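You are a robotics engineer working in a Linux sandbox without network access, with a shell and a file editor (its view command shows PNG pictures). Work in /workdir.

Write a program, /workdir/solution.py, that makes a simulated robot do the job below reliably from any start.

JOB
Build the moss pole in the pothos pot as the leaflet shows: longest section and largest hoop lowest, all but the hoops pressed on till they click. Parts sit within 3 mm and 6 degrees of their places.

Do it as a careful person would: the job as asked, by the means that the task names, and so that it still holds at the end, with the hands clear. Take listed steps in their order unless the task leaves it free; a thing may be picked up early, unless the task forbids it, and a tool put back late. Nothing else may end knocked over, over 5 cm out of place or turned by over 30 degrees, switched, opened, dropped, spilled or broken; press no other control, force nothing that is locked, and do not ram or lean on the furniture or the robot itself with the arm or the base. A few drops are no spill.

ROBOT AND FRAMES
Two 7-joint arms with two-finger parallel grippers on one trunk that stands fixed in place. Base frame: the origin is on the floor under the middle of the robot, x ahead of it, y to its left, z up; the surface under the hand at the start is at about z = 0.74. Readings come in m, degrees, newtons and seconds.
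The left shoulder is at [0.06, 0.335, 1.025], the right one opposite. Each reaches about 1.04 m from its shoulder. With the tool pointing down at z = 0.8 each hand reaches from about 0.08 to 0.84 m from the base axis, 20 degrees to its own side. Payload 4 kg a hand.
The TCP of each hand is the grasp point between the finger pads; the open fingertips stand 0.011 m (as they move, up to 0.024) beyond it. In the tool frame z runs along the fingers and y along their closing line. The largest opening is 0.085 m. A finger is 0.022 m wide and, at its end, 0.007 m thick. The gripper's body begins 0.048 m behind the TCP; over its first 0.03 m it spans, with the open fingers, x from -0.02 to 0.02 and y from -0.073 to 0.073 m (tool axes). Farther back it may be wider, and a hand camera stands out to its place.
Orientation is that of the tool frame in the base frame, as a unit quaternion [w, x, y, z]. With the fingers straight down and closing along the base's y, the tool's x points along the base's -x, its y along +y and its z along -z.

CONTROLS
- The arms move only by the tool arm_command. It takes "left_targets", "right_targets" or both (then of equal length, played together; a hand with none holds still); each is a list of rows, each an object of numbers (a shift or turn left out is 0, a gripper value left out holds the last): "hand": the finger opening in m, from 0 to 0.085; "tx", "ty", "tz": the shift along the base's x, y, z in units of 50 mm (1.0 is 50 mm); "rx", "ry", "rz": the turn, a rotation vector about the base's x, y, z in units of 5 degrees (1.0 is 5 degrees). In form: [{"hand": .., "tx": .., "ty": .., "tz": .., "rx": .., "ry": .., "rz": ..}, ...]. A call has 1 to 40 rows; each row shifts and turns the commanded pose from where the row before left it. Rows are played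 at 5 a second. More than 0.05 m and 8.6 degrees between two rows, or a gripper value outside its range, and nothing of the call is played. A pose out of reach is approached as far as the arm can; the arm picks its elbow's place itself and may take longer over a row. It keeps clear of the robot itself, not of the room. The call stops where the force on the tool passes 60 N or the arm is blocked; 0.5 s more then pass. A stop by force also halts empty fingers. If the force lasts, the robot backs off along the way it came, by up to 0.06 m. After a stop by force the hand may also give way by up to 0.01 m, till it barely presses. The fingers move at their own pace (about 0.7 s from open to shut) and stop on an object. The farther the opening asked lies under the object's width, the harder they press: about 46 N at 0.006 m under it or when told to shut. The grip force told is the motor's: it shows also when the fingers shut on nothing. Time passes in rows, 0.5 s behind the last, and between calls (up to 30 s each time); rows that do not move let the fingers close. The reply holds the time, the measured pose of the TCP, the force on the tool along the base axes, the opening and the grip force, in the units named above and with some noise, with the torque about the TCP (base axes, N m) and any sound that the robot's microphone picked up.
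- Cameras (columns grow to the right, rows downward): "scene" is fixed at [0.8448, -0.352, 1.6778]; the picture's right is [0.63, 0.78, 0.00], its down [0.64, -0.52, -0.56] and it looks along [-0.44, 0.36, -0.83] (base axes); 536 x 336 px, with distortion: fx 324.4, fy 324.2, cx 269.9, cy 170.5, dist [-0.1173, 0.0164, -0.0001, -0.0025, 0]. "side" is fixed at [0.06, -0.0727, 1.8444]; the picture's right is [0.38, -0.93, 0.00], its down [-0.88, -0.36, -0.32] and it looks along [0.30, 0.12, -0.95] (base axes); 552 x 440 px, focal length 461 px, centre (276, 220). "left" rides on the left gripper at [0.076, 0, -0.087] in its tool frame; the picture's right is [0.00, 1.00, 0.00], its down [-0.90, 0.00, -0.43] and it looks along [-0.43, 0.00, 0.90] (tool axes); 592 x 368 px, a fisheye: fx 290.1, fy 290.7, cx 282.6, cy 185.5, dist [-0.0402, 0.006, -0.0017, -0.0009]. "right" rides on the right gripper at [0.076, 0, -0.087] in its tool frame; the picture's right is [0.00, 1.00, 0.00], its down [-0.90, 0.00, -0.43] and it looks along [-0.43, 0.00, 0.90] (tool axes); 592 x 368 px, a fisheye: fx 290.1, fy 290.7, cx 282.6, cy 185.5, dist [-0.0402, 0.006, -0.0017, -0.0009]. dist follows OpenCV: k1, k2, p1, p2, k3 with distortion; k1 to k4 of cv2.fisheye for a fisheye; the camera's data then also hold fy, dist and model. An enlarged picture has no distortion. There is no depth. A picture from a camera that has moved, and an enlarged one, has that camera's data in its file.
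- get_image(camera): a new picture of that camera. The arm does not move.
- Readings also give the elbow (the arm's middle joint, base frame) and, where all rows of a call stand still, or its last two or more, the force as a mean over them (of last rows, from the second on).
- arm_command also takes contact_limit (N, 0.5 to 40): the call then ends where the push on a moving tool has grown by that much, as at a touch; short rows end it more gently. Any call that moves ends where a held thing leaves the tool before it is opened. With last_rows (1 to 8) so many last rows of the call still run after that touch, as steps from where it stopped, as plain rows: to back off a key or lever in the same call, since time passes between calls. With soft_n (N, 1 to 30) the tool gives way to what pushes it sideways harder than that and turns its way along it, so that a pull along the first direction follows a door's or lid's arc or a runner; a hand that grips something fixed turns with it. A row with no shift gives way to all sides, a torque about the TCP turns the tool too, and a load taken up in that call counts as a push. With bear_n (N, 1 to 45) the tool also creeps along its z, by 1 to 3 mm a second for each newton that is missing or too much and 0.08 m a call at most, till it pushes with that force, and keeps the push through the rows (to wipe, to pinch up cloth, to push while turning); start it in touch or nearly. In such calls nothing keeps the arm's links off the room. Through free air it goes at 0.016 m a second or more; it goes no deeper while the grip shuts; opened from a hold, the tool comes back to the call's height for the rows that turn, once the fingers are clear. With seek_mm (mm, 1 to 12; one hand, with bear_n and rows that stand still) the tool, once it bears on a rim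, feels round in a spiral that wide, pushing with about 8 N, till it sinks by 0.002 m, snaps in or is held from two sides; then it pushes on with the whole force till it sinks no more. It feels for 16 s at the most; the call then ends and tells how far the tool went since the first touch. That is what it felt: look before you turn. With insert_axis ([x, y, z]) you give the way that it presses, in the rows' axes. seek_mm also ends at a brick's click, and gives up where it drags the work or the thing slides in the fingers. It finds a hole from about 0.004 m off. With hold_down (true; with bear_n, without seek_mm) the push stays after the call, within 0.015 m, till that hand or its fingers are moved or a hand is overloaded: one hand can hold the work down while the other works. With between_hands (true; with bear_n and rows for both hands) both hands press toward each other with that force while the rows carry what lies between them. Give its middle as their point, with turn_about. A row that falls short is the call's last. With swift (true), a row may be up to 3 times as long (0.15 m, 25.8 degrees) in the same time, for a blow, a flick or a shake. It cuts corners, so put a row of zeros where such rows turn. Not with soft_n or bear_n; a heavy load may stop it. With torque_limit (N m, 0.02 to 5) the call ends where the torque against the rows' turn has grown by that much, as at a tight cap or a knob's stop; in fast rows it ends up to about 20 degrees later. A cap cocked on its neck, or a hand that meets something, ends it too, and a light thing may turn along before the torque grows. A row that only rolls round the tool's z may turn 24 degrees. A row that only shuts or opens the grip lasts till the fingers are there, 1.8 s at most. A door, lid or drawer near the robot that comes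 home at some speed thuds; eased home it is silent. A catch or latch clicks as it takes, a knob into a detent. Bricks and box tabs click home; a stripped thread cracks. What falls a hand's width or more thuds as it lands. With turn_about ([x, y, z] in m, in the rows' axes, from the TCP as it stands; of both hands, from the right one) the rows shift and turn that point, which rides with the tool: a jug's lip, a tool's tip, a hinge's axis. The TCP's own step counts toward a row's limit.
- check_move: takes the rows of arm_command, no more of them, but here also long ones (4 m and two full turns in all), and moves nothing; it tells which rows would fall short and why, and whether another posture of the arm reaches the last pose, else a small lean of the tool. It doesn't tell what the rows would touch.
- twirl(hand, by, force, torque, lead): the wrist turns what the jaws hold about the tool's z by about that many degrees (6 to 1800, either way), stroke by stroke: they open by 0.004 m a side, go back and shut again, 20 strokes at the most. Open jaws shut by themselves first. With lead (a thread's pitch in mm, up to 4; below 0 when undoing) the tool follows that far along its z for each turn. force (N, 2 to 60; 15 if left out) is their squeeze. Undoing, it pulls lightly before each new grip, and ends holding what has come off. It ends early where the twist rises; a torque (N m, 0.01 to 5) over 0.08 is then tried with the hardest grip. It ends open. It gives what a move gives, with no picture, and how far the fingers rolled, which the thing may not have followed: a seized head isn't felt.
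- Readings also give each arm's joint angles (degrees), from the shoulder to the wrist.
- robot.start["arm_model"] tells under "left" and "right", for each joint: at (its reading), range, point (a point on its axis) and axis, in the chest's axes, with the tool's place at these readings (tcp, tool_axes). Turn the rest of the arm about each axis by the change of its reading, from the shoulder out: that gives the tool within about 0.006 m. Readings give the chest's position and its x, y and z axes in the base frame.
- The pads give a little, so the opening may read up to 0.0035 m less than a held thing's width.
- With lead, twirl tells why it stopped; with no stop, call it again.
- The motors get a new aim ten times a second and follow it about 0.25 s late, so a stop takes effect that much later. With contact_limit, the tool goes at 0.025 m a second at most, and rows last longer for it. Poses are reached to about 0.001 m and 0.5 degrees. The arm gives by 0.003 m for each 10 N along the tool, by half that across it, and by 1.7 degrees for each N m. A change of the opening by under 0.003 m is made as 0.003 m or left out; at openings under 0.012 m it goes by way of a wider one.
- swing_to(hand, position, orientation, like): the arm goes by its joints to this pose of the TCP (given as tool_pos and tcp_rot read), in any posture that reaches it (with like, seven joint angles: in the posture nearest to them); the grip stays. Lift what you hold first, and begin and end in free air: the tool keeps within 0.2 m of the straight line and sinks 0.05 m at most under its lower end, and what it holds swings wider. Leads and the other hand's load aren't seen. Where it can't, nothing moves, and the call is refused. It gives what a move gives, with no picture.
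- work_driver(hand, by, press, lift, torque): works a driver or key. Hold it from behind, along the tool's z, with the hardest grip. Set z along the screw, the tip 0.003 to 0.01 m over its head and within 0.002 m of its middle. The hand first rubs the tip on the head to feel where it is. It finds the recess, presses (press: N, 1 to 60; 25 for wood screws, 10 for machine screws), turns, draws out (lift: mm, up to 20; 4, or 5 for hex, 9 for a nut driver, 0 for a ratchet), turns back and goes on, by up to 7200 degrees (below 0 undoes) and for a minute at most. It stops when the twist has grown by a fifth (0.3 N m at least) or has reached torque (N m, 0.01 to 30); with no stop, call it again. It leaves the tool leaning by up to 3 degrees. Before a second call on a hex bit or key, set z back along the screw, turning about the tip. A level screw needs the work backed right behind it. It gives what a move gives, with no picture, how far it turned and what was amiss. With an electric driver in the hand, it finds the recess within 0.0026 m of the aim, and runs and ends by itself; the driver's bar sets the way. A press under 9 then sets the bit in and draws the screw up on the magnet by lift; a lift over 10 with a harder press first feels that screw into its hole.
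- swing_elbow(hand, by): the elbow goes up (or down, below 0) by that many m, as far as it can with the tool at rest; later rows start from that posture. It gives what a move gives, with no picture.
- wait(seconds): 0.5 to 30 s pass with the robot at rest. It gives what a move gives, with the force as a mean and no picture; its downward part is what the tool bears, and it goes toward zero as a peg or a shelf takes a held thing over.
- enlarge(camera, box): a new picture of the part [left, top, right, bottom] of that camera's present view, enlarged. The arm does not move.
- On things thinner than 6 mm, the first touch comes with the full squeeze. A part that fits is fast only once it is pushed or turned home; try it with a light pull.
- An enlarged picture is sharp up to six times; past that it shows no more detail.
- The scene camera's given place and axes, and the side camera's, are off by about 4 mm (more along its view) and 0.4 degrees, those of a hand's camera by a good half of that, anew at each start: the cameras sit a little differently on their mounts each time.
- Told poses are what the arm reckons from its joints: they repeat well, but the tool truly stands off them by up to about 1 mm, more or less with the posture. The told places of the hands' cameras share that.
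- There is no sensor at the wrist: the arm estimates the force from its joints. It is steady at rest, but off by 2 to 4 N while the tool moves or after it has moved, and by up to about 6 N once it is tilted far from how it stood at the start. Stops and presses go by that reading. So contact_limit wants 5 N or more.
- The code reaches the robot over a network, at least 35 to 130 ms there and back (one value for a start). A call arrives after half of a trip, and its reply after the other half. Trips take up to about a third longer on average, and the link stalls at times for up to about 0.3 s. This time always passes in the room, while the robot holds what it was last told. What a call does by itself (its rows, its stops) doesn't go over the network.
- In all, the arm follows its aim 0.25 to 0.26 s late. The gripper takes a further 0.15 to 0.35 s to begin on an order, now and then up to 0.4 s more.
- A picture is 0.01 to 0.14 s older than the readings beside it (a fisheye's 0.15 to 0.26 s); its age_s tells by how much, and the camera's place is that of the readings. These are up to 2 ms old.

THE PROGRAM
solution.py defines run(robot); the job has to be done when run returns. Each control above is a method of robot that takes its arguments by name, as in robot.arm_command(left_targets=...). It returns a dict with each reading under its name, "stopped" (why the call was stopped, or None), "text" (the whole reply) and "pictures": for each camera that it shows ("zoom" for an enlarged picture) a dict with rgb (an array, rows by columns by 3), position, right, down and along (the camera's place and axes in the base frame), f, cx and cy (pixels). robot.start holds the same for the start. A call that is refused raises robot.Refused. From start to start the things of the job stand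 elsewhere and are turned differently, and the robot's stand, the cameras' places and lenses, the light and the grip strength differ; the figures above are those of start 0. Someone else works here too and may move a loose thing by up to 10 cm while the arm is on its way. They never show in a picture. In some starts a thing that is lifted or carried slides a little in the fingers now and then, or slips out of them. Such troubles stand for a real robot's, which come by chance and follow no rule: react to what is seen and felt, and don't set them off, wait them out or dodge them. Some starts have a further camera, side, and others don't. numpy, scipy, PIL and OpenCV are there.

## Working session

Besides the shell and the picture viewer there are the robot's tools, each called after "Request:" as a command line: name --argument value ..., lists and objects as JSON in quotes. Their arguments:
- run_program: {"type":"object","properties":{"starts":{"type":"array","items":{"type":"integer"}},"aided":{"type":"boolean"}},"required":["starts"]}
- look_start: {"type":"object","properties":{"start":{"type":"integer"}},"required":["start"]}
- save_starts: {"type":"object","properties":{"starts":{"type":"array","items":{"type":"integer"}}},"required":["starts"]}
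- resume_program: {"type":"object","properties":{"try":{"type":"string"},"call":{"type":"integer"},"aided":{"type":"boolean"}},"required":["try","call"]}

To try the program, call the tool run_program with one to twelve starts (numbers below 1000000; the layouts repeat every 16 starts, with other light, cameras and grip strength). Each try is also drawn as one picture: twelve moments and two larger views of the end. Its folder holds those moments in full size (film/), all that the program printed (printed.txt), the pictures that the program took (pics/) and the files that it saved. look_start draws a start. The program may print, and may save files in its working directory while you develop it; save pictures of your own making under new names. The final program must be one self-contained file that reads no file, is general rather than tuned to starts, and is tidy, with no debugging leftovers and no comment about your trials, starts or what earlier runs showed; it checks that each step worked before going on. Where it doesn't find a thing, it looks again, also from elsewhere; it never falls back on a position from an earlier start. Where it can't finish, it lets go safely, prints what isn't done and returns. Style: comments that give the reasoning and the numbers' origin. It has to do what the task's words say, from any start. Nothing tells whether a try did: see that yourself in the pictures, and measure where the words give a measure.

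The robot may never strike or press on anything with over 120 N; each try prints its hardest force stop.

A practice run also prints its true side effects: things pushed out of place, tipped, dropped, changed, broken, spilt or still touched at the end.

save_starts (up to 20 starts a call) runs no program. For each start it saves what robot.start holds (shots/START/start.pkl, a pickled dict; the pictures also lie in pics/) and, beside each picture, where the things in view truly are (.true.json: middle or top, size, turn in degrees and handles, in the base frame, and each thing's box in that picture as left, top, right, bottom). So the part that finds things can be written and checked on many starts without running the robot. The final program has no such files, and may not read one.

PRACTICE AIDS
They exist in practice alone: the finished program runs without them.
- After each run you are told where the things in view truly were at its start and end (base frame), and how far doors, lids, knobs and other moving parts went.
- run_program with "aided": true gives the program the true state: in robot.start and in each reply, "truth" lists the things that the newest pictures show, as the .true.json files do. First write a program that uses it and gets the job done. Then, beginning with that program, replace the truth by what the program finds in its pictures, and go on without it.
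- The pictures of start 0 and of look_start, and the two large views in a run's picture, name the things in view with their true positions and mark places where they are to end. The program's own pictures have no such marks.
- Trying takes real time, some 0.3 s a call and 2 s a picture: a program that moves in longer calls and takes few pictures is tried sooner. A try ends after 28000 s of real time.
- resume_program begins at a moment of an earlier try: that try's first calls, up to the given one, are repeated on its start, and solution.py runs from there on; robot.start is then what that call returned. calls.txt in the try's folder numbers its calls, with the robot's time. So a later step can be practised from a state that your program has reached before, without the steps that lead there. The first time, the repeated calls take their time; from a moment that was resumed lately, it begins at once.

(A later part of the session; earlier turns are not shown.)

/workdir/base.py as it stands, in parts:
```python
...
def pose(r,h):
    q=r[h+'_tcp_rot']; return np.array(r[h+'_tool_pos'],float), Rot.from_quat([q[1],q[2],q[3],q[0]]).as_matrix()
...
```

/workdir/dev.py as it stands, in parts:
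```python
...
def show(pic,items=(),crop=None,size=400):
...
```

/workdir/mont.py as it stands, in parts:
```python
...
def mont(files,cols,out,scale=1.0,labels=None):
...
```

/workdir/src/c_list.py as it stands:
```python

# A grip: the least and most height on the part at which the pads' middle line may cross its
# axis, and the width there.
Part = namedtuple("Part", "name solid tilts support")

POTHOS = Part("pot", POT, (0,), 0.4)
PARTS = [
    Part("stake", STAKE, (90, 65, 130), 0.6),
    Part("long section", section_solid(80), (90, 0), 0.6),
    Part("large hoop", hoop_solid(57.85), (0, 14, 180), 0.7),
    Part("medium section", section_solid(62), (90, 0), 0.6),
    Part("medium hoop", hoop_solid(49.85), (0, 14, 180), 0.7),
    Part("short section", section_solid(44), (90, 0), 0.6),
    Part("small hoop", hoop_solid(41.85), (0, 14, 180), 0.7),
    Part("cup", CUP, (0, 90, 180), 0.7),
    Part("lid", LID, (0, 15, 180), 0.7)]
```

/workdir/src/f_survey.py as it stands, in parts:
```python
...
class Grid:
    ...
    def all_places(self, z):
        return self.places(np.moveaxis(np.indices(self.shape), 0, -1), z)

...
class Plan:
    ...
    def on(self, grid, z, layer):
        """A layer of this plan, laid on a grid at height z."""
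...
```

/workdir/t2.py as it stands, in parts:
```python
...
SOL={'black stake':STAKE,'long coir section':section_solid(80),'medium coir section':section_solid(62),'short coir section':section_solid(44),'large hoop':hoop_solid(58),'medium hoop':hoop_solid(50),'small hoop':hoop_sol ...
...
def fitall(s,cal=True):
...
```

```bash
cd /workdir; cat src/f_survey.py src/g_room.py
```

```text
# ---------------------------------------------------------------- the table from above

class Grid:
    """Square cells over the table: rows run along x, columns along y."""

    def __init__(self, low, high, cell):
        self.low, self.cell = np.array(low, float), cell
        self.shape = tuple(np.round((np.array(high) - low) / cell).astype(int) + 1)

    def places(self, cells, z):
        xy = self.low + np.asarray(cells) * self.cell
        return np.concatenate([xy, np.broadcast_to(z, xy.shape[:-1])[..., None]], -1)

    def all_places(self, z):
        return self.places(np.moveaxis(np.indices(self.shape), 0, -1), z)

    def at(self, layer, points):
        cells = np.clip((points[..., :2] - self.low) / self.cell + 0.5, 0, np.array(self.shape) - 1)
        return layer[cells[..., 0].astype(int), cells[..., 1].astype(int)]


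class Plan:
    """A picture laid flat on the table. Laid on any higher level it is the same, only shrunk
    towards the spot under the camera."""

    def __init__(self, picture):
        self.eye = picture.camera.p
        reach = (self.eye[2] - TABLE_Z) * np.array([1.0, 1.15])    # to 45 and 49 degrees
        self.grid = Grid(self.eye[:2] - reach, self.eye[:2] + reach, 2 * MM)
        places = self.grid.all_places(TABLE_Z)
        self.rgb = picture.sample(picture.pixels(places), 0.5)
        coarse = places[::4, ::4]
        seen = picture.shows(coarse.reshape(-1, 3)).reshape(coarse.shape[:2])
        self.seen = cv2.resize(cv2.erode(np.float32(seen), None), self.grid.shape[::-1])

    def on(self, grid, z, layer):
        """A layer of this plan, laid on a grid at height z."""
        stretch = (self.eye[2] - TABLE_Z) / (self.eye[2] - z)
        start = (self.eye[:2] + (grid.low - self.eye[:2]) * stretch - self.grid.low) / self.grid.cell
        k = stretch * grid.cell / self.grid.cell
        return cv2.warpAffine(layer, np.array([[k, 0, start[1]], [0, k, start[0]]]),
                              grid.shape[::-1], flags=cv2.INTER_LINEAR | cv2.WARP_INVERSE_MAP)


def mean_layer(plans, layers, grid, z):
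    """The mean of the plans' layers at a level, each where it was seen."""
    total = sum(plan.on(grid, z, layer * plan.seen[..., None]) for plan, layer in zip(plans, layers))
    return total / (sum(plan.on(grid, z, plan.seen) for plan in plans)[..., None] + 0.2)


def surface_points(plans):
    """Points on what stands on the table: the places where the plans of one camera agree.

    Levels are swept upwards. Plain surfaces give no points, but their edges and prints do.
    Plans taken along one line agree on a stripe along it at any level, so the agreement has
    to hold both between the survey's rows and between its columns.
    """
    eyes = np.array([plan.eye for plan in plans])
    grid = Grid((0.16, eyes[:, 1].min() - 0.22), (0.88, eyes[:, 1].max() + 0.26), 2.5 * MM)
    layers = []
    for plan in plans:
        detail = np.sqrt(plan.rgb)
        detail -= cv2.GaussianBlur(detail, (0, 0), 3)
        energy = cv2.GaussianBlur(np.square(detail).sum(2), (0, 0), 2)
        detail *= (plan.seen / np.sqrt(energy + 0.015 ** 2))[..., None]
        layers.append(np.dstack([detail, plan.seen]))
    lines = [np.argmax(np.abs(eyes[:, k, None] - eyes[:, k]) < 0.03, axis=1) for k in (0, 1)]
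    top = eyes[:, 2].min()
    # Even steps of parallax, 6 mm of height at the table.
    levels = top - 1 / np.arange(1 / (top - TABLE_Z + 8 * MM), 1 / (top - 0.93), 0.028)
    match = np.ones((len(levels), *grid.shape), np.float32)
    for i, z in enumerate(levels):
        laid = [plan.on(grid, z, layer) for plan, layer in zip(plans, layers)]
        all_pairs = sum(laid) ** 2
        for line in lines:
            pairs = all_pairs - sum(sum(laid[j] for j in np.flatnonzero(line == k)) ** 2
                                    for k in set(line))
            pairs = cv2.GaussianBlur(pairs, (0, 0), 1.3)
            products = pairs[..., 0] + pairs[..., 1] + pairs[..., 2]
            match[i] = np.minimum(match[i], products / (pairs[..., 3] + 5))
    middle = match[1:-1]
    level, row, column = np.nonzero((middle > 0.3) & (middle > match[:-2]) & (middle >= match[2:]))
    points = grid.places(np.column_stack([row, column]), levels[level + 1])
    score = middle[level, row, column]
    # A line of sight meets one surface only: keep what wins it in most of the plans.
    votes, voters = np.zeros((2, len(points)))
    for plan in plans:
        stretch = (plan.eye[2] - TABLE_Z) / (plan.eye[2] - points[:, 2:])
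        cell = plan.grid.at(np.arange(plan.seen.size).reshape(plan.seen.shape),
                            plan.eye + (points - plan.eye) * stretch)
        best = np.zeros(plan.seen.size, np.float32)
        np.maximum.at(best, cell, score)
        best = cv2.dilate(best.reshape(plan.seen.shape), None).ravel()
        seen = plan.seen.ravel()[cell] > 0.5
        voters += seen
        votes += seen & (score > 0.75 * best[cell])
    points = points[(votes > 0.7 * voters) & (points[:, 2] > BOARD_Z + 10 * MM)]
    return points[cKDTree(points).query_ball_point(points, 8 * MM, return_length=True) >= 10]


def leaf_points(plans, pot):
    """The pothos's leaves. They are too glossy to match by print, so each patch is put at the
    level where the plans agree best on what is leaf green."""
    grid = Grid(pot.p[:2] - 0.17, pot.p[:2] + 0.17, 3 * MM)
    plans = sorted(plans, key=lambda plan: np.linalg.norm(plan.eye[:2] - pot.p[:2]))[:12]
    layers = []
    for plan in plans:
        red, yellow, _ = tints(plan.rgb)
        layers.append((ramp(red, -0.02, -0.1) * ramp(yellow, 0.05, 0.2))[..., None])
    levels = np.arange(0.835, 0.90, 4 * MM)
    leafy = np.array([mean_layer(plans, layers, grid, z)[..., 0] for z in levels])
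    crisp = (ndimage.gaussian_filter(leafy ** 3, (0, 4, 4))
             / (ndimage.gaussian_filter(leafy, (0, 4, 4)) + 0.02))
    best = crisp.argmax(0)
    return grid.all_places(levels[best])[np.take_along_axis(leafy, best[None], 0)[0] > 0.5]


def leaflet_points(points):
    """The whole leaflet, from points on its lower part. It is 0.42 m wide and rises by
    0.265 m while it leans back by 0.19 m."""
    lean = np.array([0.19, 0.265])
    points = points[(points[:, 0] > 0.55) & (np.abs(points[:, 1]) < 0.42)]
    on_it, back = points[:0], EX
    for way in heading(np.arange(-20.0, 21)):
        foot = points @ way - (points[:, 2] - TABLE_Z) * lean[0] / lean[1]
        counts, bins = np.histogram(foot, np.arange(0.5, 0.9, 4 * MM))
        near = np.abs(foot - bins[np.convolve(counts, [1, 1, 1], "same").argmax()] - 2 * MM) < 6 * MM
        if near.sum() > len(on_it):
            on_it, back, distance = points[near], way, np.median(foot[near])
    if len(on_it) < 200:
        return points[:0]
    across = np.cross(UP, back)
    up, side = np.mgrid[0:1:41j, -0.22:0.22:56j].reshape(2, -1, 1)
    middle = np.mean(np.percentile(on_it @ across, [3, 97]))
    return back * (distance + up * lean[0]) + UP * (TABLE_Z + up * lean[1]) + across * (middle + side)


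class Ground(Grid):
    """The table itself: its front edge, the foot of the wall, the boards, and how each level
    above it is coloured."""
    LEVELS = np.arange(0.743, 0.87, 6 * MM)

    def __init__(self, plans):
        super().__init__((0.13, -0.75), (0.91, 0.81), 3 * MM)
        rgb = mean_layer(plans, [plan.rgb for plan in plans], self, TABLE_Z + 3 * MM)
        red, yellow, bright = tints(rgb)
        # The table is brighter than the floor before it; the wall's foot is a dark line.
        self.front = self._line(np.roll(bright, -3, 0) - np.roll(bright, 3, 0), 0,
                                np.arange(0.15, 0.45, 2 * MM), np.arange(-0.4, 0.6, 0.01))
        self.wall = self._line(np.minimum(np.roll(bright, -6, 1), np.roll(bright, 6, 1)) - bright,
                               -90, np.arange(0.42, 0.72, 2 * MM), np.arange(0.35, 0.85, 0.01))
        places = self.all_places(TABLE_Z)
        self.table = (places @ self.front[0] > self.front[1]) & (places @ self.wall[0] < self.wall[1])
        wood = self.table & (np.abs(red - 0.15) < 0.08) & (np.abs(yellow - 0.28) < 0.14) & (bright > 0.7)
        wood = cv2.morphologyEx(np.uint8(wood), cv2.MORPH_OPEN, np.ones((5, 5)))
        board = np.zeros(self.shape, np.uint8)
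        for outline in cv2.findContours(wood, cv2.RETR_EXTERNAL, cv2.CHAIN_APPROX_SIMPLE)[0]:
            if cv2.contourArea(outline) * self.cell ** 2 > 0.02:
                cv2.fillConvexPoly(board, np.int32(cv2.boxPoints(cv2.minAreaRect(outline)).round()), 1)
        self.near_board = cv2.dilate(board, None) > 0
        self.to_edge = self.cell * (ndimage.distance_transform_edt(board & self.table)
                                    + ndimage.distance_transform_edt(~self.near_board & self.table))
        layers = []
        for plan in plans:
            like = likeness(plan.rgb)
            # The cup is as grey as the table, but its rim is a thin bright line.
            rim = cv2.morphologyEx(plan.rgb[..., 2], cv2.MORPH_TOPHAT, np.ones((5, 5)))
            like[..., WHITE] *= 0.4 + 0.6 * ramp(rim, 0.02, 0.15)
            layers.append(np.float32(like))
        self.colours = np.array([np.moveaxis(mean_layer(plans, layers, self, z), -1, 0)
                                 for z in self.LEVELS])

    def _line(self, layer, facing, distances, stretch):
        """The strongest straight line in a layer, as its normal and its distance."""
        lines = []
        for way in facing + np.arange(-8.0, 8.1):
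            points = heading(way) * distances[:, None, None] + heading(way + 90) * stretch[:, None]
            strength = np.percentile(self.at(layer, points), 35, axis=1)
            lines.append((strength.max(), way, distances[strength.argmax()]))
        _, way, distance = max(lines)
        return heading(way), distance

    def likely_poses(self, solid, tilts, count):
        """Poses in which the solid, lying on the table, has its colours inside its outline
        and others outside it; the best first."""
        margin = int(max(solid.radius, solid.height / 2) * 1.3 / self.cell) + 3
        rows, columns = np.array(self.shape) - 2 * margin
        best, attitude, poses = np.zeros((rows, columns), np.float32), np.zeros((rows, columns), int), []
        for tilt in tilts:
            for towards in np.linspace(0, 360, int(23 * np.sin(np.radians(tilt))) + 1, False):
                R = axes(leaning(tilt, towards))
                lowest = (solid.skin @ R.T)[:, 2].min()
                pose = Pose((BOARD_Z - 3 * MM - lowest) * UP - R[:, 2] * [1, 1, 0] * solid.height / 2, R)
                points, _, across, behind, ahead = solid.contour(pose.inner(UP * 3), 8 * MM)
                keep = np.flatnonzero((behind == ANY) | (ahead == ANY) | (solid is CUP))
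                keep = keep[::len(keep) // 50 + 1]
                outward = (across * np.where(ahead == ANY, 1, -1)[:, None])[keep]
                colour = np.maximum(behind, ahead)[keep]
                score = np.zeros_like(best)
                for offset, count_it in ((-2 * MM, np.add), (6 * MM, np.subtract)):
                    probes = pose.outer(points[keep] + outward * offset)
                    cells = np.round(probes[:, :2] / self.cell).astype(int) + margin
                    levels = np.abs(probes[:, 2:] - self.LEVELS).argmin(1)
                    for (i, j), level, c in zip(cells, levels, colour):
                        count_it(score, self.colours[level, c, i:i + rows, j:j + columns], out=score)
                score /= len(keep)
                attitude[score > best] = len(poses)
                best = np.maximum(best, score)
                poses.append(pose)
        best *= cv2.dilate(np.uint8(self.table), np.ones((9, 9)))[margin:-margin, margin:-margin]
        peaks = np.argwhere((best == cv2.dilate(best, np.ones((7, 7)))) & (best > 0.05))
        peaks = peaks[np.argsort(-best[tuple(peaks.T)])[:count]]
        return [poses[attitude[tuple(peak)]].shifted(self.places(peak + margin, 0.0)) for peak in peaks]


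def best_views(pictures, solid, pose, count=5):
    """The pictures that show the solid best: whole, and from near."""
    skin = pose.outer(solid.skin[::23])
    return sorted(pictures, key=lambda picture: -picture.shows(skin).mean()
                  / np.linalg.norm(picture.camera.p - pose.p))[:count]


def spot_all(ground, pictures, wanted):
    """Find the wanted parts in a survey: {name: Fit}. One place holds only one part."""
    fits = []
    for part in wanted:
        for guess in ground.likely_poses(part.solid, part.tilts, 6):
            views = best_views(pictures, part.solid, guess)
            fits.append((part, fit(part.solid, guess, views, 10 * MM,
                                   tilt=0.3 if part.solid is POT else 20)))
    found, taken = {}, []
    for part, result in sorted(fits, key=lambda item: -item[1].support / item[0].support):
        middle = result.pose.along(part.solid.height / 2)
        if (part.name not in found and result.support > 0.45 * part.support
                and all(np.linalg.norm(middle - other) > 0.025 for other in taken)):
            found[part.name] = result
            taken.append(middle)
    return found


# ---------------------------------------------------------------- what is in the way

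CORNERS = np.array(list(itertools.product((0, 3), (1, 4), (2, 5))))


class Room:
    """The table, the wall on its right, the things of the job and all else that stands about."""

    def __init__(self):
        self.things = {}                  # name: (solid, pose)
        self.clutter = np.zeros((0, 3))
        self.ground = None
        # Till they have been seen: the wall just beyond the right shoulder's own sweep, and
        # the far end of the table where the arms' reach ends.
        self.wall = (-EY, 0.46)
        self.far = 0.80

    def floor(self, points):
        """The height of table or board under the points; before the survey, that of the leaves."""
        if self.ground is None:
            return np.full(len(points), 0.9)
        return np.where(self.ground.at(self.ground.near_board, points), BOARD_Z, TABLE_Z)

    def points(self, without=None, cell=3 * MM):
        skins = [pose.outer(solid.skin) for name, (solid, pose) in self.things.items()
                 if name != without]
        return thinned(np.concatenate([self.clutter, *skins]), cell)

    def hand_gap(self, tool, opening, points, load=None):
        """The least clearance of the hand and its load. The pads may come 4 mm nearer to the
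        table than to other things, since flat parts are taken close above it."""
        boxes = np.vstack([finger_boxes(opening), WRIST_BOXES])
        local = tool.inner(points)
        near = (local[:, 0] ** 2 + local[:, 1] ** 2 < 0.15 ** 2) & (local[:, 2] < 0.07)
        inset = boxes[:, :6] + boxes[:, 6:] * [1, 1, 1, -1, -1, -1]
        corners = tool.outer(inset[:, CORNERS].reshape(-1, 3))
        rounding = np.repeat(boxes[:, 6], len(CORNERS))
        gaps = [box_distance(local[near], boxes),
                (corners[:, 2] - rounding - self.floor(corners) + 4 * MM * (rounding == 0)).min(),
                (self.wall[1] - corners @ self.wall[0] - rounding).min(),
                (self.far - corners[:, 0] - rounding).min()]
        if load is not None:
            solid, grip = load
            held = tool @ grip
            local = held.inner(points)
            beside = np.hypot(local[:, 0], local[:, 1]) - solid.radius
            beyond = np.abs(local[:, 2] - solid.height / 2) - solid.height / 2
            skin = held.outer(solid.skin[::7])
            gaps += [np.hypot(np.maximum(beside, 0), np.maximum(beyond, 0)).min(initial=1),
                     (skin[:, 2] - self.floor(skin)).min(),
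                     (self.wall[1] - skin @ self.wall[0]).min()]
        return min(gaps)
```

```bash
cd /workdir; cat src/h_hands.py exp7.py dev.py t5.py dat.py last.sh mont.py
```

```text
# ---------------------------------------------------------------- moving and looking

class Hands:
    """Both arms: their readings, moves that keep clear of the room, and their cameras."""
    REST = {"left": Pose([0.32, 0.50, 1.12], axes(-UP, heading(25))),
            "right": Pose([0.35, -0.33, 1.12], axes(-UP, EX))}

    def __init__(self, robot, room):
        self.robot, self.room, self.state = robot, room, robot.start
        self.arms = {hand: Arm(hand, self.state["chest position"]) for hand in HANDS}
        self.lens = {hand: self.state["pictures"][hand] for hand in HANDS}
        self.grey = {hand: table_grey([self.lens[hand]["rgb"]]) for hand in HANDS}
        self.mount_error = {hand: np.zeros(3) for hand in HANDS}
        self.load = {hand: None for hand in HANDS}
        self.bodies = {hand: self._rest_of_robot(hand) for hand in HANDS}
        self.clicks = 0
        self.rng = np.random.default_rng(0)

    def call(self, control, **arguments):
        reply = getattr(self.robot, control)(**arguments)
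        if "left_tool_pos" in reply:
            self.state = reply
        self.clicks += str(reply.get("heard", "")).count("snap")
        return reply

    def tool(self, hand):
        w, x, y, z = self.state[hand + "_tcp_rot"]
        return Pose(self.state[hand + "_tool_pos"], Rotation.from_quat([x, y, z, w]).as_matrix())

    def joints(self, hand):
        return np.array(self.state[hand + "_joint angles"], float)

    def opening(self, hand):
        return min(self.state[hand + "_width"], FULL_OPENING)

    def force(self, hand):
        return np.array(self.state[hand + "_force"], float)

    # ---- clearance

    def _rest_of_robot(self, hand, other_joints=None):
        """Centre lines of the other arm (at rest, unless its joints are given), of the two
        pedestals and of the camera mast."""
        other = other_hand(hand)
        arm = self.arms[other]
        tool, elbow, wrist = arm.forward(arm.posture(self.REST[other]) if other_joints is None
                                         else other_joints)
        own = self.arms[hand].shoulder
        lines = [(arm.shoulder, elbow), (elbow, wrist), (wrist, tool.p),
                 (tool.outer([0, -0.03, -0.06]), tool.outer([0, 0.03, -0.06])),
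                 (tool.outer([0, 0, -0.12]), tool.outer([0.05, 0, -0.12])),
                 (arm.shoulder, arm.shoulder - UP * 0.3), (own, own - UP * 0.3),
                 (UP * 0.75, UP * 1.6)]
        return np.concatenate([np.linspace(a, b, int(np.linalg.norm(b - a) / 0.04) + 2)
                               for a, b in lines])

    def arm_gap(self, hand, joints, points, body=None):
        """The clearance of the arm's links from the room and from the rest of the robot,
        less 15 mm: the arm picks its elbow's place itself."""
        tool, elbow, wrist = self.arms[hand].forward(joints)
        body = self.bodies[hand] if body is None else body
        normal, distance = self.room.wall
        links = min(distance - normal @ elbow, elbow[2] - 1.0,
                    segment_distance(points[points[:, 2] > wrist[2] - 0.15], elbow, wrist)
                    .min(initial=1),
                    segment_distance(body, elbow, wrist).min() - Arm.RADIUS) - Arm.RADIUS
        boxes = np.vstack([finger_boxes(FULL_OPENING), WRIST_BOXES])
        return min(links, box_distance(tool.inner(body), boxes) - Arm.RADIUS) - 0.015

    def gap(self, hand, tool, points, opening=None):
        """The clearance of hand, load and arm at a pose; below zero if it is out of reach."""
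        joints = self.arms[hand].posture(tool)
        if joints is None:
            return -1.0
        opening = self.opening(hand) if opening is None else opening
        return min(self.room.hand_gap(tool, opening, points, self.load[hand]),
                   self.arm_gap(hand, joints, points))

    # ---- moves

    def glide(self, hand, goal, step=0.025, opening=None, **options):
        """Go straight, by step for each row. Returns why the move was stopped, or None."""
        tool = self.tool(hand)
        shift = goal.p - tool.p
        twist = Rotation.from_matrix(goal.R @ tool.R.T).as_rotvec(degrees=True)
        count = int(np.clip(max(np.linalg.norm(shift) / step, np.linalg.norm(twist) / 5), 0, 39)) + 1
        row = dict(zip(("tx", "ty", "tz", "rx", "ry", "rz"),
                       (np.r_[shift / 0.05, twist / 5] / count).tolist()))
        if opening is not None:
            row["hand"] = float(opening)
        return self.call("arm_command", **{hand + "_targets": [row] * count}, **options)["stopped"]

    def set_opening(self, hand, opening):
        self.call("arm_command", **{hand + "_targets": [{"hand": float(opening)}]})

    def _route(self, hand, goal):
        """Joint postures that lead to the goal's, with clear straight lines between them."""
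        arm, start = self.arms[hand], self.joints(hand)
        points = self.room.points(cell=8 * MM)
        body = self._rest_of_robot(hand, self.joints(other_hand(hand)))

        def clearance(joints):
            tool = arm.forward(joints)[0]
            return tool, min(self.room.hand_gap(tool, self.opening(hand), points, self.load[hand]),
                             self.arm_gap(hand, joints, points, body))

        ends = [clearance(start), clearance(goal)]

        def is_clear(stops):
            path = np.concatenate([np.linspace(a, b, int(np.abs(b - a).max() / 2.5) + 2)[1:]
                                   for a, b in zip(stops, stops[1:])])
            for joints in self.rng.permutation(path):
                tool, gap = clearance(joints)
                # 3 cm on the way, less close to an end that has less.
                wanted = min(0.03, *(g - 4 * MM + 0.1 * np.linalg.norm(tool.p - end.p)
                                     for end, g in ends))
                if gap < wanted or tool.z[2] > 0.3:
                    return False
            return True

        def length(stops):
            return np.linalg.norm(np.diff(stops, axis=0) * [3, 4, 2, 3, 1, 2, 1], axis=1).sum()

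        if is_clear([start, goal]):
            return [start, goal]
        for vias, scatter in ((1, 15), (2, 15), (1, 35), (2, 35), (3, 25)):
            routes = []
            for _ in range(250):
                shares = np.sort(self.rng.random((vias, 1)), axis=0)
                noise = self.rng.normal(size=(vias, 7)) * scatter * [1, 1, 0, 1, 1, 1, 1]
                middle = np.clip(start + shares * (goal - start) + noise, arm.LOW + 6, arm.HIGH - 6)
                routes.append([start, *middle, goal])
            for stops in sorted(routes, key=length):
                if is_clear(stops):
                    return stops
        raise Setback("no clear way for the %s arm" % hand)

    def travel(self, hand, goal):
        """Swing to a pose in free air, in legs short enough to stay on the checked route."""
        arm = self.arms[hand]
        posture = arm.posture(goal)
        if posture is None:
            raise Setback("out of the %s arm's reach" % hand)
        if np.abs(posture - self.joints(hand)).max() < 0.5:
            return
        stops = self._route(hand, posture)
        for a, b in zip(stops, stops[1:]):
            legs = int(np.abs((b - a) / [45, 35, 60, 45, 70, 45, 100]).max()) + 1
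            for joints in np.linspace(a, b, legs + 1)[1:]:
                pose = arm.forward(joints)[0]
                x, y, z, w = Rotation.from_matrix(pose.R).as_quat().tolist()
                try:
                    stopped = self.call("swing_to", hand=hand, position=pose.p.tolist(),
                                        orientation=[w, x, y, z], like=joints.tolist())["stopped"]
                except self.robot.Refused as refusal:
                    raise Setback("swing refused: %s" % refusal) from None
                if stopped:
                    raise Setback("swing stopped: %s" % stopped)

    def rest(self, hand):
        self.travel(hand, self.REST[hand])

    # ---- pictures

    def view(self, hand, tool):
        """What the hand's camera would have in view with the tool at that pose."""
        camera = tool @ Pose(CAMERA_AT + self.mount_error[hand], CAMERA_AXES)
        return Picture(self.lens[hand], camera, tool, self.opening(hand), self.load[hand])

    def photos(self, hand, *subjects):
        """A picture for each subject: enlarged to hold its points, or the whole view for None."""
        self.call("wait", seconds=0.5)    # the arm lags 0.25 s and a picture is as old again
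        view, pictures = self.view(hand, self.tool(hand)), []
        for points in subjects:
            if points is None:
                data = self.call("get_image", camera=hand)["pictures"][hand]
            else:
                pixels = np.clip(view.pixels(points), 0, view.size)
                middle = (pixels.min(0) + pixels.max(0)) / 2
                half = np.clip(np.ptp(pixels, axis=0).max() * 0.55 + 10, 50, 180)
                box = np.r_[np.maximum(middle - half, 0), np.minimum(middle + half, view.size)]
                data = self.call("enlarge", camera=hand, box=box.astype(int).tolist())["pictures"]["zoom"]
            camera = Pose(data["position"] + view.tool.R @ self.mount_error[hand],
                          np.column_stack([data["right"], data["down"], data["along"]]))
            pictures.append(Picture(data, camera, view.tool, view.opening, view.load,
                                    np.float32(data["rgb"] / self.grey[hand])))
        return pictures


def other_hand(hand):
    return HANDS[1 - HANDS.index(hand)]


def tool_for_camera(place, along, outward):
    """The tool pose that puts the camera at a place, looking along a direction, with the top
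    of its picture outward."""
    camera = Pose(place, axes(along, np.cross(along, outward)))
    return camera @ Pose(CAMERA_AT, CAMERA_AXES).inverse()

import pickle
def run(robot):
    room=Room();H=Hands(robot,room);data=[];T={t['name']:t for t in robot.start['truth']}
    def keep(tag,h,pic):
        c=dict(pic.lens);c['rgb']=cv2.imencode('.png',c['rgb'])[1]
        data.append((tag,h,c,(pic.tool.p,pic.tool.R),pic.opening,None))
    oc=H.call
    def call(n,**k):
        r=oc(n,**k)
        for t in r.get('truth',[]):T[t['name']]=t
        return r
    H.call=call
    try:
        H.rest('left')
        for h,ys in(('right',(-0.33,-0.17,-0.01)),('left',(0.14,0.32,0.5))):
            for i,(x,lean) in enumerate(((0.38,-15),(0.47,-12),(0.56,-3),(0.65,8))):
                for y in ys[::(-1)**i]:
                    H.travel(h,tool_for_camera([x,y,1.2],-leaning(-lean,0),EX));keep('survey',h,H.photos(h,None)[0])
                    if i==1 and y!=ys[1]:keep('pads',h,H.photos(h,H.tool(h).outer(OpenPads.contour(CAMERA_AT,0)[0]))[0])
            H.rest(h)
        room.floor=lambda P:np.full(len(P),0.84)
        for name in ['potted pothos','black stake','long coir section','medium coir section','short coir section','large hoop','medium hoop','small hoop','white drip cup','yellow lid']:
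            P=np.array(T[name]['centre']);h='left' if P[1]>0 else 'right';H.rest(other_hand(h))
            az=np.degrees(np.arctan2(P[1]-H.arms[h].shoulder[1],P[0]-0.06));r=max(T[name]['size'])/2
            if 'pot' in name:r=0.09
            for dy,lean in itertools.product((0,50,-50,90,-90),(0,20,-20)):
                x=heading(az+dy);y=np.cross(UP,x);al=-leaning(lean,az)
                ps=[tool_for_camera(P-al*0.27+o,al,x) for o in(0.03*x,-0.07*x+0.05*y,-0.07*x-0.05*y)]
                if all(H.gap(h,p,np.zeros((0,3)))>0.01 for p in ps):break
            else: print('no look',name);continue
            for p in ps:
                H.travel(h,p);keep(name,h,H.photos(h,P+heading(np.arange(0,360,45))*r)[0])
    finally: pickle.dump((data,T),open('data.pkl','wb'))
import glob,os,pickle,sys,time
for f in sorted(glob.glob('/workdir/src/[a-y]_*.py')): exec(compile(open(f).read(),f,'exec'),globals())
from dat import load
from mont import mont
np.set_printoptions(precision=2,suppress=True,linewidth=200)
def show(pic,items=(),crop=None,size=400):
    im=np.ascontiguousarray(np.uint8(np.clip(pic.rgb,0,1.6)**0.8*170)[...,::-1]);o=np.zeros(2);k=1
    if crop is not None:
        c=pic.pixels(crop[0]);r=crop[1]*pic.focal[0]/np.linalg.norm(crop[0]-pic.camera.p);k=size/2/r;o=c-r
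        im=cv2.warpAffine(im,np.array([[k,0,-o[0]*k],[0,k,-o[1]*k]]),(size,size),flags=cv2.INTER_CUBIC)
    for it in items:
        solid,pose=it[:2];col=it[2] if len(it)>2 else (0,0,255)
        P=pose.outer(solid.contour(pose.inner(pic.camera.p),2*MM)[0]);P=P[pic.shows(P)]
        for u in (pic.pixels(P)-o)*k: cv2.circle(im,tuple(np.round(u*16).astype(int).tolist()),12,col,-1,cv2.LINE_AA,4)
    return im
from t4 import *
TN={'pot':'potted pothos','stake':'black stake','long section':'long coir section','medium section':'medium coir section','short section':'short coir section','cup':'white drip cup','lid':'yellow lid'}
ims=[]
for s in map(int,sys.argv[2:]):
    P,T,F=pics(s,want=lambda t:t=='survey');t0=time.time()
    PL={h:[Plan(p) for t,hh,p in P if hh==h] for h in HANDS};A=PL['left']+PL['right']
    G=Ground(A);t1=time.time()
    found=spot_all(G,[p for t,h,p in P],[POTHOS]+PARTS);t2=time.time()
    o=''
    for part in [POTHOS]+PARTS:
        t=T[TN.get(part.name,part.name)];f=found.get(part.name)
        if f is None:o+=f' | {part.name} MISSING';continue
        e=np.linalg.norm(f.pose.along(part.solid.height/2)-t['centre'])*1e3 if part is not POTHOS else f.pose.p[2]*1e3-740
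        o+=f' | {part.name[:3]} {e:.0f} {angle(f.pose.z,UP)-t["tilt"]:.0f} {f.support:.2f}'
    print(s,'front %.3f wall %.3f'%(G.front[1],G.wall[1]),'%.0f+%.0fs'%(t1-t0,t2-t1),o,flush=True)
    if sys.argv[1]=='c':
        C=np.concatenate([surface_points(PL[h]) for h in HANDS]);L=leaf_points(A,found['pot'].pose);S=leaflet_points(C);print(time.time()-t2,L[:,2].max())
        o=ortho(A,0.745);g=Grid((0.14,-0.72),(0.96,0.8),1.6*MM);pl=g.all_places(0.74);o[np.abs(G.at(G.to_edge,pl))<0.004]=(0,0,255)
        ims+=[drawcloud(np.concatenate([L,S]),o),drawcloud(C)]
if ims:mont(ims,2,'v/a.png')
import pickle,cv2,numpy as np,glob
def load(path):
    data,T=pickle.load(open(path,'rb'));out=[]
    for tag,h,c,pr,w,tr in data:
        c=dict(c);c['rgb']=cv2.imdecode(c['rgb'],1)
        for k in('position','right','down','along'):c[k]=np.array(c[k],float)
        out.append((tag,h,c,pr,w,tr))
    return out,T
ls -d /workdir/runs/* | tail -${1:-1}
import cv2,numpy as np,sys
def mont(files,cols,out,scale=1.0,labels=None):
    ims=[cv2.imread(f) if isinstance(f,str) else f for f in files]
    ims=[cv2.resize(i,None,fx=scale,fy=scale,interpolation=cv2.INTER_AREA if scale<1 else cv2.INTER_CUBIC) for i in ims]
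    h=max(i.shape[0] for i in ims);w=max(i.shape[1] for i in ims)
    rows=(len(ims)+cols-1)//cols
    M=np.zeros((rows*h,cols*w,3),np.uint8)
    for k,i in enumerate(ims):
        if labels: cv2.putText(i,str(labels[k]),(4,16),0,0.55,(0,0,255),2)
        M[k//cols*h:k//cols*h+i.shape[0],k%cols*w:k%cols*w+i.shape[1]]=i
    cv2.imwrite(out,M)
if __name__=='__main__':
    out=sys.argv[1];cols=int(sys.argv[2]);sc=float(sys.argv[3]);fs=sys.argv[4:]
    mont(fs,cols,out,sc,[f.split('/')[-1][:-4] if 'shots' not in f else f.split('/')[1] for f in fs])
```

```bash
cd /workdir; cat t2.py t4.py; ls runs; ls shots | head -30; ls start0/pics
```

```text
from dev import *
SOL={'black stake':STAKE,'long coir section':section_solid(80),'medium coir section':section_solid(62),'short coir section':section_solid(44),'large hoop':hoop_solid(58),'medium hoop':hoop_solid(50),'small hoop':hoop_solid(42),'white drip cup':CUP,'yellow lid':LID,'potted pothos':POT}
ALL=[0,1,2,3,4,5,6,8,9,10,11,12,13,15]
I=Pose(np.zeros(3),np.eye(3))
def pics(s,cal=True,want=lambda t:True):
    d,T=load(glob.glob(f'runs/01[45]_start{s}/data.pkl')[0]);G={h:table_grey([x[2]['rgb'] for x in d if x[0]=='survey' and x[1]==h]) for h in HANDS}
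    def mk(x,off):
        c=x[2];tool=Pose(*x[3]);return Picture(c,Pose(c['position']+tool.R@off,np.column_stack([c['right'],c['down'],c['along']])),tool,x[4],None,np.float32(c['rgb']/G[x[1]]))
    off={};F={}
    for h in HANDS:
        V=[mk(x,np.zeros(3)).in_hand() for x in d if x[0]=='pads' and x[1]==h]
        for v in V:v.opening=None
        f=fit(OpenPads,I,V,6*MM,shift=4*MM,tilt=0.01);off[h]=-f.pose.p*cal;F[h]=(f,V)
    return [(x[0],x[1],mk(x,off[x[1]])) for x in d if want(x[0])],T,F
def fitall(s,cal=True):
    P,T,_=pics(s,cal,lambda t:t!='survey');out={}
    for n,S in SOL.items():
        V=[p for t,h,p in P if t==n]
        if not V:continue
        t=T[n];c=np.array(t['centre'])
        if S is POT: G=[Pose([c[0]+a,c[1]+b,0.74],np.eye(3)) for a in(-.02,0,.02) for b in(-.02,0,.02)]
        else:
            hs=[t['yaw']+90,t['yaw']-90] if t['tilt']>40 and S is not STAKE else range(0,360,30) if t['tilt']>3 else [0]
            G=[Pose(c-leaning(t['tilt'],h)*S.height/2,axes(leaning(t['tilt'],h))) for h in hs]
        F=[fit(S,g,V,(14 if S is POT else 8)*MM,tilt=0.3 if S is POT else 30) for g in G];f=max(F,key=lambda f:f.support)
        out[n]=(f,V,t,[h for tt,h,p in P if tt==n][0])
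    return out
if __name__=='__main__':
    ims=[]
    for s in ALL:
        P,T,F=pics(s,want=lambda t:t=='survey')
        o=fitall(s,False);e={h:[] for h in HANDS}
        for n,(f,V,t,h) in o.items():
            if 'pot' not in n: e[h].append((np.array(t['centre'])-f.pose.along(SOL[n].height/2))@V[0].tool.R*1e3)
        print(s,*[f"{h} pads {-F[h][0].pose.p*1e3} sup {F[h][0].support:.2f} truth {np.median(e[h],0)} sd {np.std(e[h],0)}" for h in HANDS],sep='\n   ')
        if s==0:print('mount',np.array([p.tool.inner(p.lens['position']) for t,h,p in P]).std(0)*1e3,np.array([p.tool.inner(p.lens['position']) for t,h,p in P]).mean(0)*1e3)
        if s<2:
            for h in HANDS:ims.append(show(F[h][1][0],[(OpenPads,F[h][0].pose)])[150:500])
    mont(ims,2,'v/a.png')
from t2 import *
def drawcloud(P,base=None):
    g=Grid((0.14,-0.72),(0.96,0.8),1.6*MM);im=np.full((*g.shape,3),40,np.uint8) if base is None else base
    P=P[np.argsort(P[:,2])];c=np.clip(((P[:,:2]-g.low)/g.cell+.5).astype(int),0,np.array(g.shape)-2)
    col=cv2.applyColorMap(np.uint8(np.clip((P[:,2]-0.74)/0.25,0,1)*255)[:,None],cv2.COLORMAP_TURBO)[:,0]
    for a in(0,1):
        for b in(0,1):im[c[:,0]+a,c[:,1]+b]=col
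    return im[::-1,::-1].copy()
def ortho(plans,z):
    g=Grid((0.14,-0.72),(0.96,0.8),1.6*MM);t=sum(p.on(g,z,np.dstack([p.rgb*p.seen[...,None],p.seen])) for p in plans)
    return np.ascontiguousarray(np.uint8(np.clip(t[...,:3]/(t[...,3:]+1e-3),0,1.6)*150)[...,::-1])
if __name__=='__main__':
  ims=[]
  for s in map(int,sys.argv[1:]):
    P,T,F=pics(s,want=lambda t:t=='survey');t0=time.time()
    PL={h:[Plan(p) for t,hh,p in P if hh==h] for h in HANDS};t1=time.time()
    C=np.concatenate([surface_points(PL[h]) for h in HANDS]);print(len(C),t1-t0,time.time()-t1)
    ims+=[ortho(PL['left']+PL['right'],0.745)[::-1,::-1].copy(),drawcloud(C)]
  mont(ims,2,'v/a.png')
002_start0
003_start0
004_start0
005_start0
006_start0
007_start0
008_start0
009_start0
010_start0
011_start0
012_start0
012_start11
012_start15
012_start3
012_start4
012_start5
013_start6
014_start0
014_start4
015_start1
015_start10
015_start11
015_start12
015_start13
015_start15
015_start2
015_start3
015_start5
015_start6
015_start8
015_start9
0
1
10
11
12
13
14
15
2
3
4
5
6
7
8
9
000_left.json
000_left.png
000_right.json
000_right.png
000_scene.json
000_scene.png
000_side.json
000_side.png
```

View /workdir/start0/pics/000_side.png

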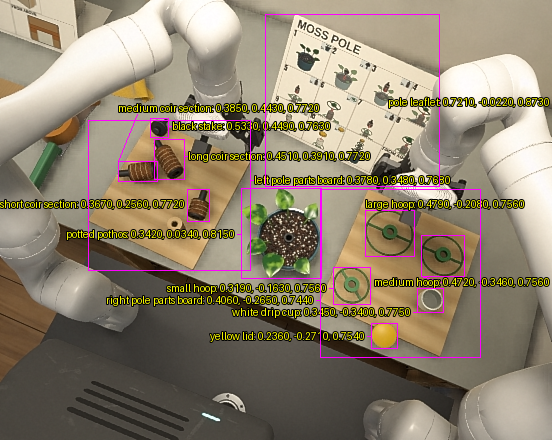

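View /workdir/start0/pics/000_scene.png

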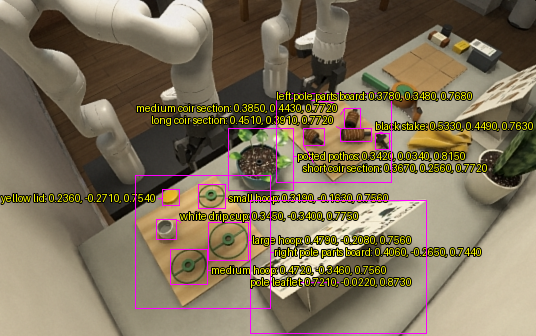

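```bash
cd /workdir; python3 - <<'E'
import re
s=open('src/f_survey.py').read()
s=s.replace('''    total = sum(plan.on(grid, z, layer * plan.seen[..., None]) for plan, layer in zip(plans, layers))
    return total / (sum(plan.on(grid, z, plan.seen) for plan in plans)[..., None] + 0.2)
''','''    total = sum(plan.on(grid, z, layer * plan.seen[..., None]) for plan, layer in zip(plans, layers))
    return np.atleast_3d(total) / np.atleast_3d(sum(plan.on(grid, z, plan.seen) for plan in plans) + 0.2)
''')
open('src/f_survey.py','w').write(s)
E
python3 t5.py c 4 11
```

```text
4 front 0.346 wall 0.692 7+9s  | pot 2 0 0.19 | sta 3 -1 0.46 | lon 3 0 0.49 | lar 11 179 0.58 | med 3 0 0.55 | med 4 1 0.54 | sho 3 -0 0.56 | sma 3 1 0.67 | cup 3 1 0.60 | lid 8 142 0.48
4.273742198944092 0.891
11 front 0.294 wall 0.692 7+9s  | pot -0 0 0.27 | sta 3 1 0.58 | lon 1 -1 0.54 | lar 3 1 0.76 | med 2 1 0.54 | med 2 1 0.71 | sho 2 -0 0.43 | sma 2 0 0.72 | cup 2 0 0.69 | lid 5 179 0.59
4.930303573608398 0.891
```

View /workdir/v/a.png

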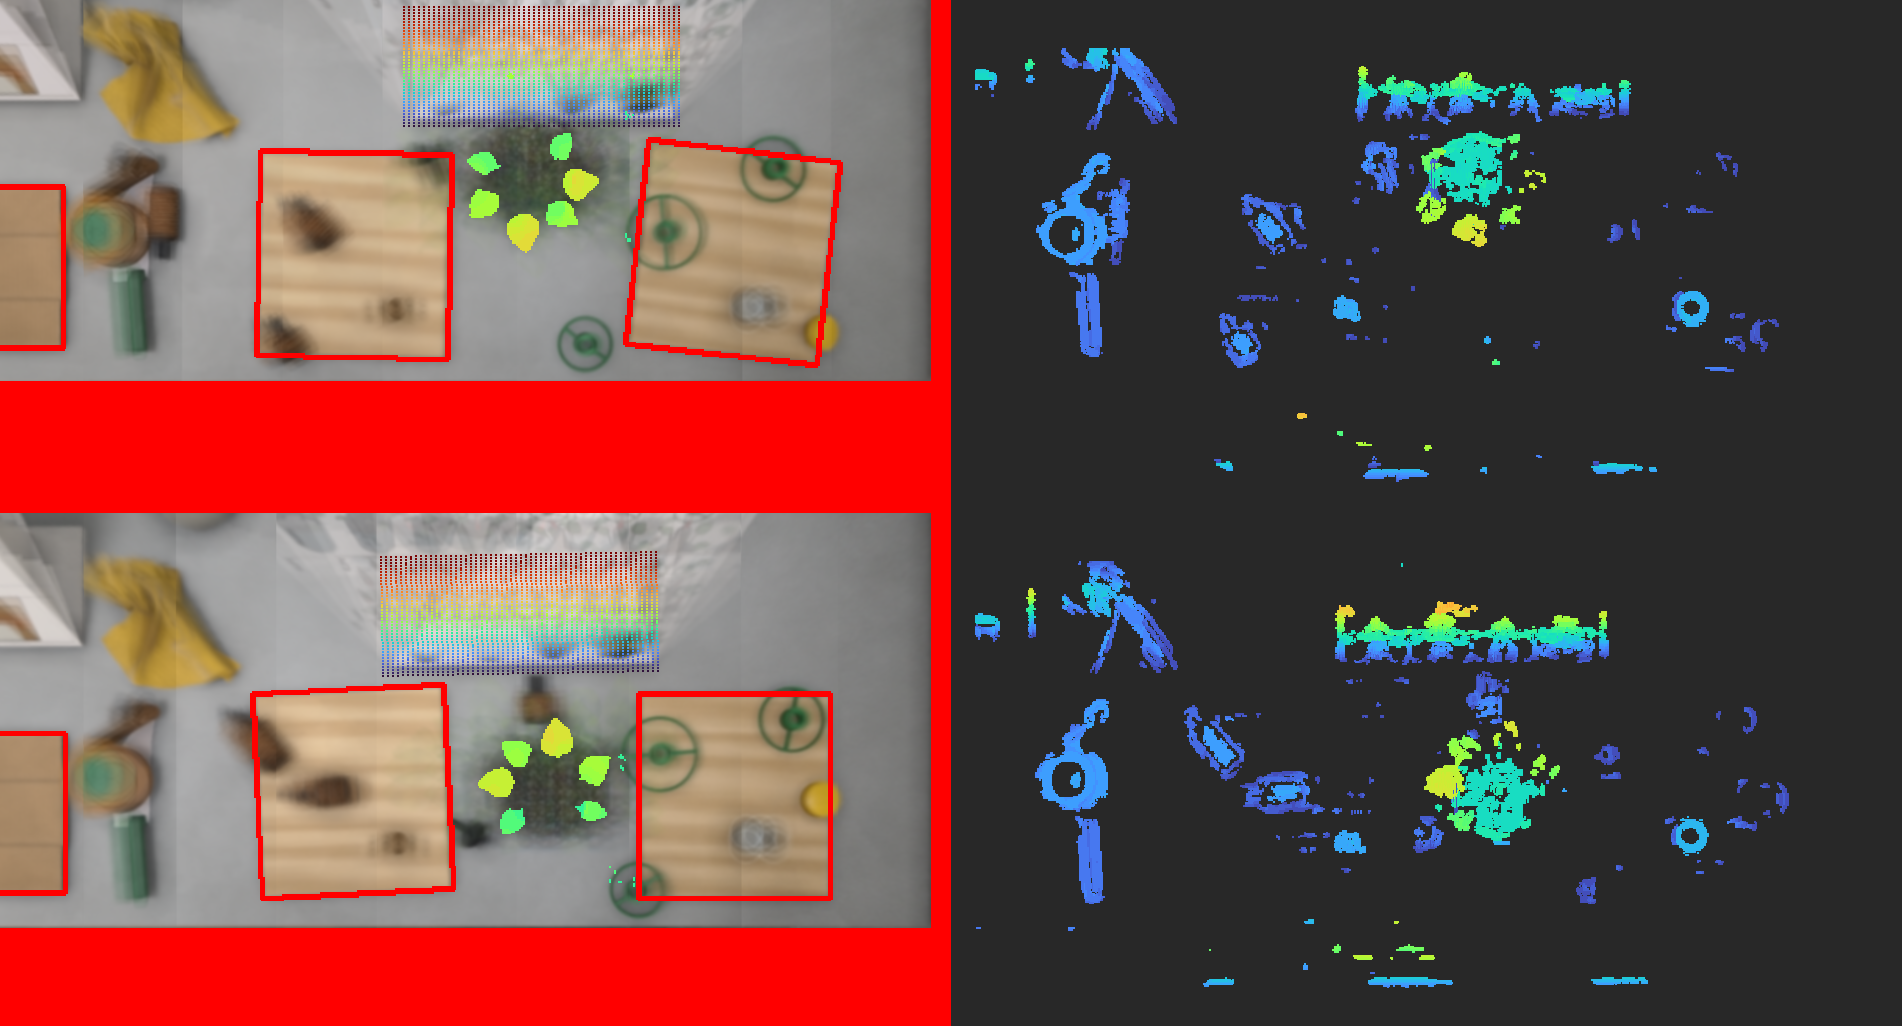

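```bash
cd /workdir; python3 - <<'E'
s=open('src/f_survey.py').read()
s=s.replace('''    return grid.all_places(levels[best])[np.take_along_axis(leafy, best[None], 0)[0] > 0.5]
''','''    leaves = ndimage.binary_opening(np.take_along_axis(leafy, best[None], 0)[0] > 0.5, np.ones((4, 4)))
    return grid.all_places(levels[best])[ndimage.binary_dilation(leaves)]
''')
open('src/f_survey.py','w').write(s)
s=open('src/c_list.py').read()
s=s.replace('(0, 14, 180)','(0, 14)').replace('(0, 15, 180)','(0, 15)').replace('POT, (0,), 0.4','POT, (0,), 0.3')
open('src/c_list.py','w').write(s)
E
(python3 t5.py n 0 1 2 3 4 5 6 > /tmp/a.txt &  python3 t5.py n 8 9 10 11 12 13 15 > /tmp/b.txt; wait); cat /tmp/a.txt /tmp/b.txt
```

```text
0 front 0.196 wall 0.594 7+12s  | pot 4 0 0.26 | sta 2 -0 0.64 | lon 2 1 0.57 | lar 3 0 0.82 | med 3 1 0.54 | med 4 0 0.82 | sho 3 -0 0.49 | sma 3 1 0.78 | cup 4 1 0.64 | lid 3 3 0.43
1 front 0.298 wall 0.546 7+12s  | pot -1 0 0.29 | sta 2 -0 0.71 | lon 1 -0 0.58 | lar 3 0 0.77 | med 1 0 0.59 | med 3 0 0.79 | sho 1 1 0.58 | sma 3 1 0.79 | cup 2 1 0.65 | lid 4 -6 0.60
2 front 0.250 wall 0.594 7+12s  | pot -0 0 0.28 | sta 9 -22 0.38 | lon 1 1 0.48 | lar 2 0 0.81 | med 1 1 0.52 | med 2 0 0.83 | sho 1 1 0.45 | sma 2 1 0.80 | cup 2 1 0.76 | lid 2 1 0.75
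3 front 0.196 wall 0.644 7+12s  | pot -0 0 0.30 | sta 1 -1 0.49 | lon 2 0 0.56 | lar 4 1 0.86 | med 1 1 0.49 | med 3 1 0.87 | sho 0 0 0.47 | sma 3 1 0.76 | cup 3 1 0.80 | lid 3 1 0.81
4 front 0.346 wall 0.692 6+12s  | pot 2 0 0.19 | sta 3 -1 0.46 | lon 3 0 0.49 | lar 4 1 0.62 | med 3 0 0.55 | med 4 1 0.54 | sho 3 -0 0.56 | sma 3 1 0.67 | cup 3 1 0.60 | lid 5 2 0.64
5 front 0.352 wall 0.596 7+12s  | pot 0 0 0.26 | sta 2 2 0.63 | lon 3 1 0.43 | lar 3 1 0.73 | med 2 -0 0.53 | med 2 0 0.72 | sho 2 0 0.51 | sma 3 1 0.70 | cup 2 0 0.66 | lid 2 2 0.68
6 front 0.294 wall 0.494 7+13s  | pot -1 0 0.27 | sta 1 -1 0.56 | lon 1 1 0.49 | lar 2 1 0.79 | med 1 0 0.48 | med 2 1 0.78 | sho 1 1 0.49 | sma 4 0 0.70 | cup 2 1 0.69 | lid 1 4 0.73
8 front 0.252 wall 0.692 7+11s  | pot -0 0 0.24 | sta 2 -1 0.55 | lon 2 -0 0.55 | lar 4 1 0.76 | med 2 0 0.55 | med 4 0 0.70 | sho 1 0 0.46 | sma 4 1 0.74 | cup 3 2 0.69 | lid 3 2 0.64
9 front 0.292 wall 0.494 7+12s  | pot 0 0 0.31 | sta 2 -1 0.67 | lon 3 1 0.53 | lar 2 1 0.75 | med 3 1 0.58 | med 1 0 0.80 | sho 2 1 0.49 | sma 2 1 0.79 | cup 1 1 0.65 | lid 1 2 0.69
10 front 0.240 wall 0.594 7+13s  | pot -2 0 0.30 | sta 1 -1 0.54 | lon 1 0 0.57 | lar 1 1 0.84 | med 2 0 0.54 | med 1 1 0.82 | sho 1 1 0.43 | sma 1 1 0.71 | cup 2 1 0.71 | lid 2 2 0.65
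11 front 0.294 wall 0.692 7+12s  | pot -0 0 0.27 | sta 3 1 0.58 | lon 1 -1 0.54 | lar 3 1 0.76 | med 2 1 0.54 | med 2 1 0.71 | sho 2 -0 0.43 | sma 2 0 0.72 | cup 2 0 0.69 | lid 2 1 0.78
12 front 0.298 wall 0.594 6+11s  | pot -1 0 0.32 | sta 3 0 0.59 | lon 3 0 0.57 | lar 3 0 0.81 | med 3 -0 0.53 | med 3 0 0.87 | sho 6 -1 0.45 | sma 2 0 0.83 | cup 2 0 0.76 | lid 2 9 0.74
13 front 0.250 wall 0.546 7+11s  | pot -1 0 0.26 | sta 2 -2 0.43 | lon 2 1 0.46 | lar 3 1 0.82 | med 2 1 0.49 | med 3 1 0.82 | sho 2 0 0.45 | sma 3 2 0.77 | cup 3 0 0.61 | lid 3 2 0.70
15 front 0.352 wall 0.494 6+14s  | pot 0 0 0.31 | sta 2 -1 0.47 | lon 2 0 0.49 | lar 3 0 0.82 | med 68 94 0.27 | med 3 0 0.86 | sho 2 0 0.48 | sma 2 1 0.78 | cup 2 1 0.71 | lid 2 1 0.77
```

```bash
cd /workdir; cat > t6.py <<'E'
from t2 import *
ims=[]
for s,n in((15,'medium coir section'),(2,'black stake'),(12,'short coir section')):
    o=fitall(s);f,V,t,h=o[n];print(s,{k:t[k] for k in('centre','tilt','yaw')},f.pose.p,f.pose.z,f.support)
    for v in V:ims.append(show(v,[(SOL[n],f.pose)],(np.array(t['centre']),0.09),330))
mont(ims,3,'v/a.png')
E
python3 t6.py
```

```text
15 {'centre': [0.486, 0.515, 0.795], 'tilt': 0, 'yaw': -92.0} [0.49 0.52 0.75] [-0. -0.  1.] 0.5822331099390295
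2 {'centre': [0.63, 0.346, 0.763], 'tilt': 90, 'yaw': 160.0} [0.6  0.36 0.76] [ 0.94 -0.35  0.  ] 0.7598137972900287
12 {'centre': [0.416, 0.13, 0.763], 'tilt': 90, 'yaw': 111.0} [0.45 0.14 0.76] [-0.93 -0.36 -0.  ] 0.6450697518171139
```

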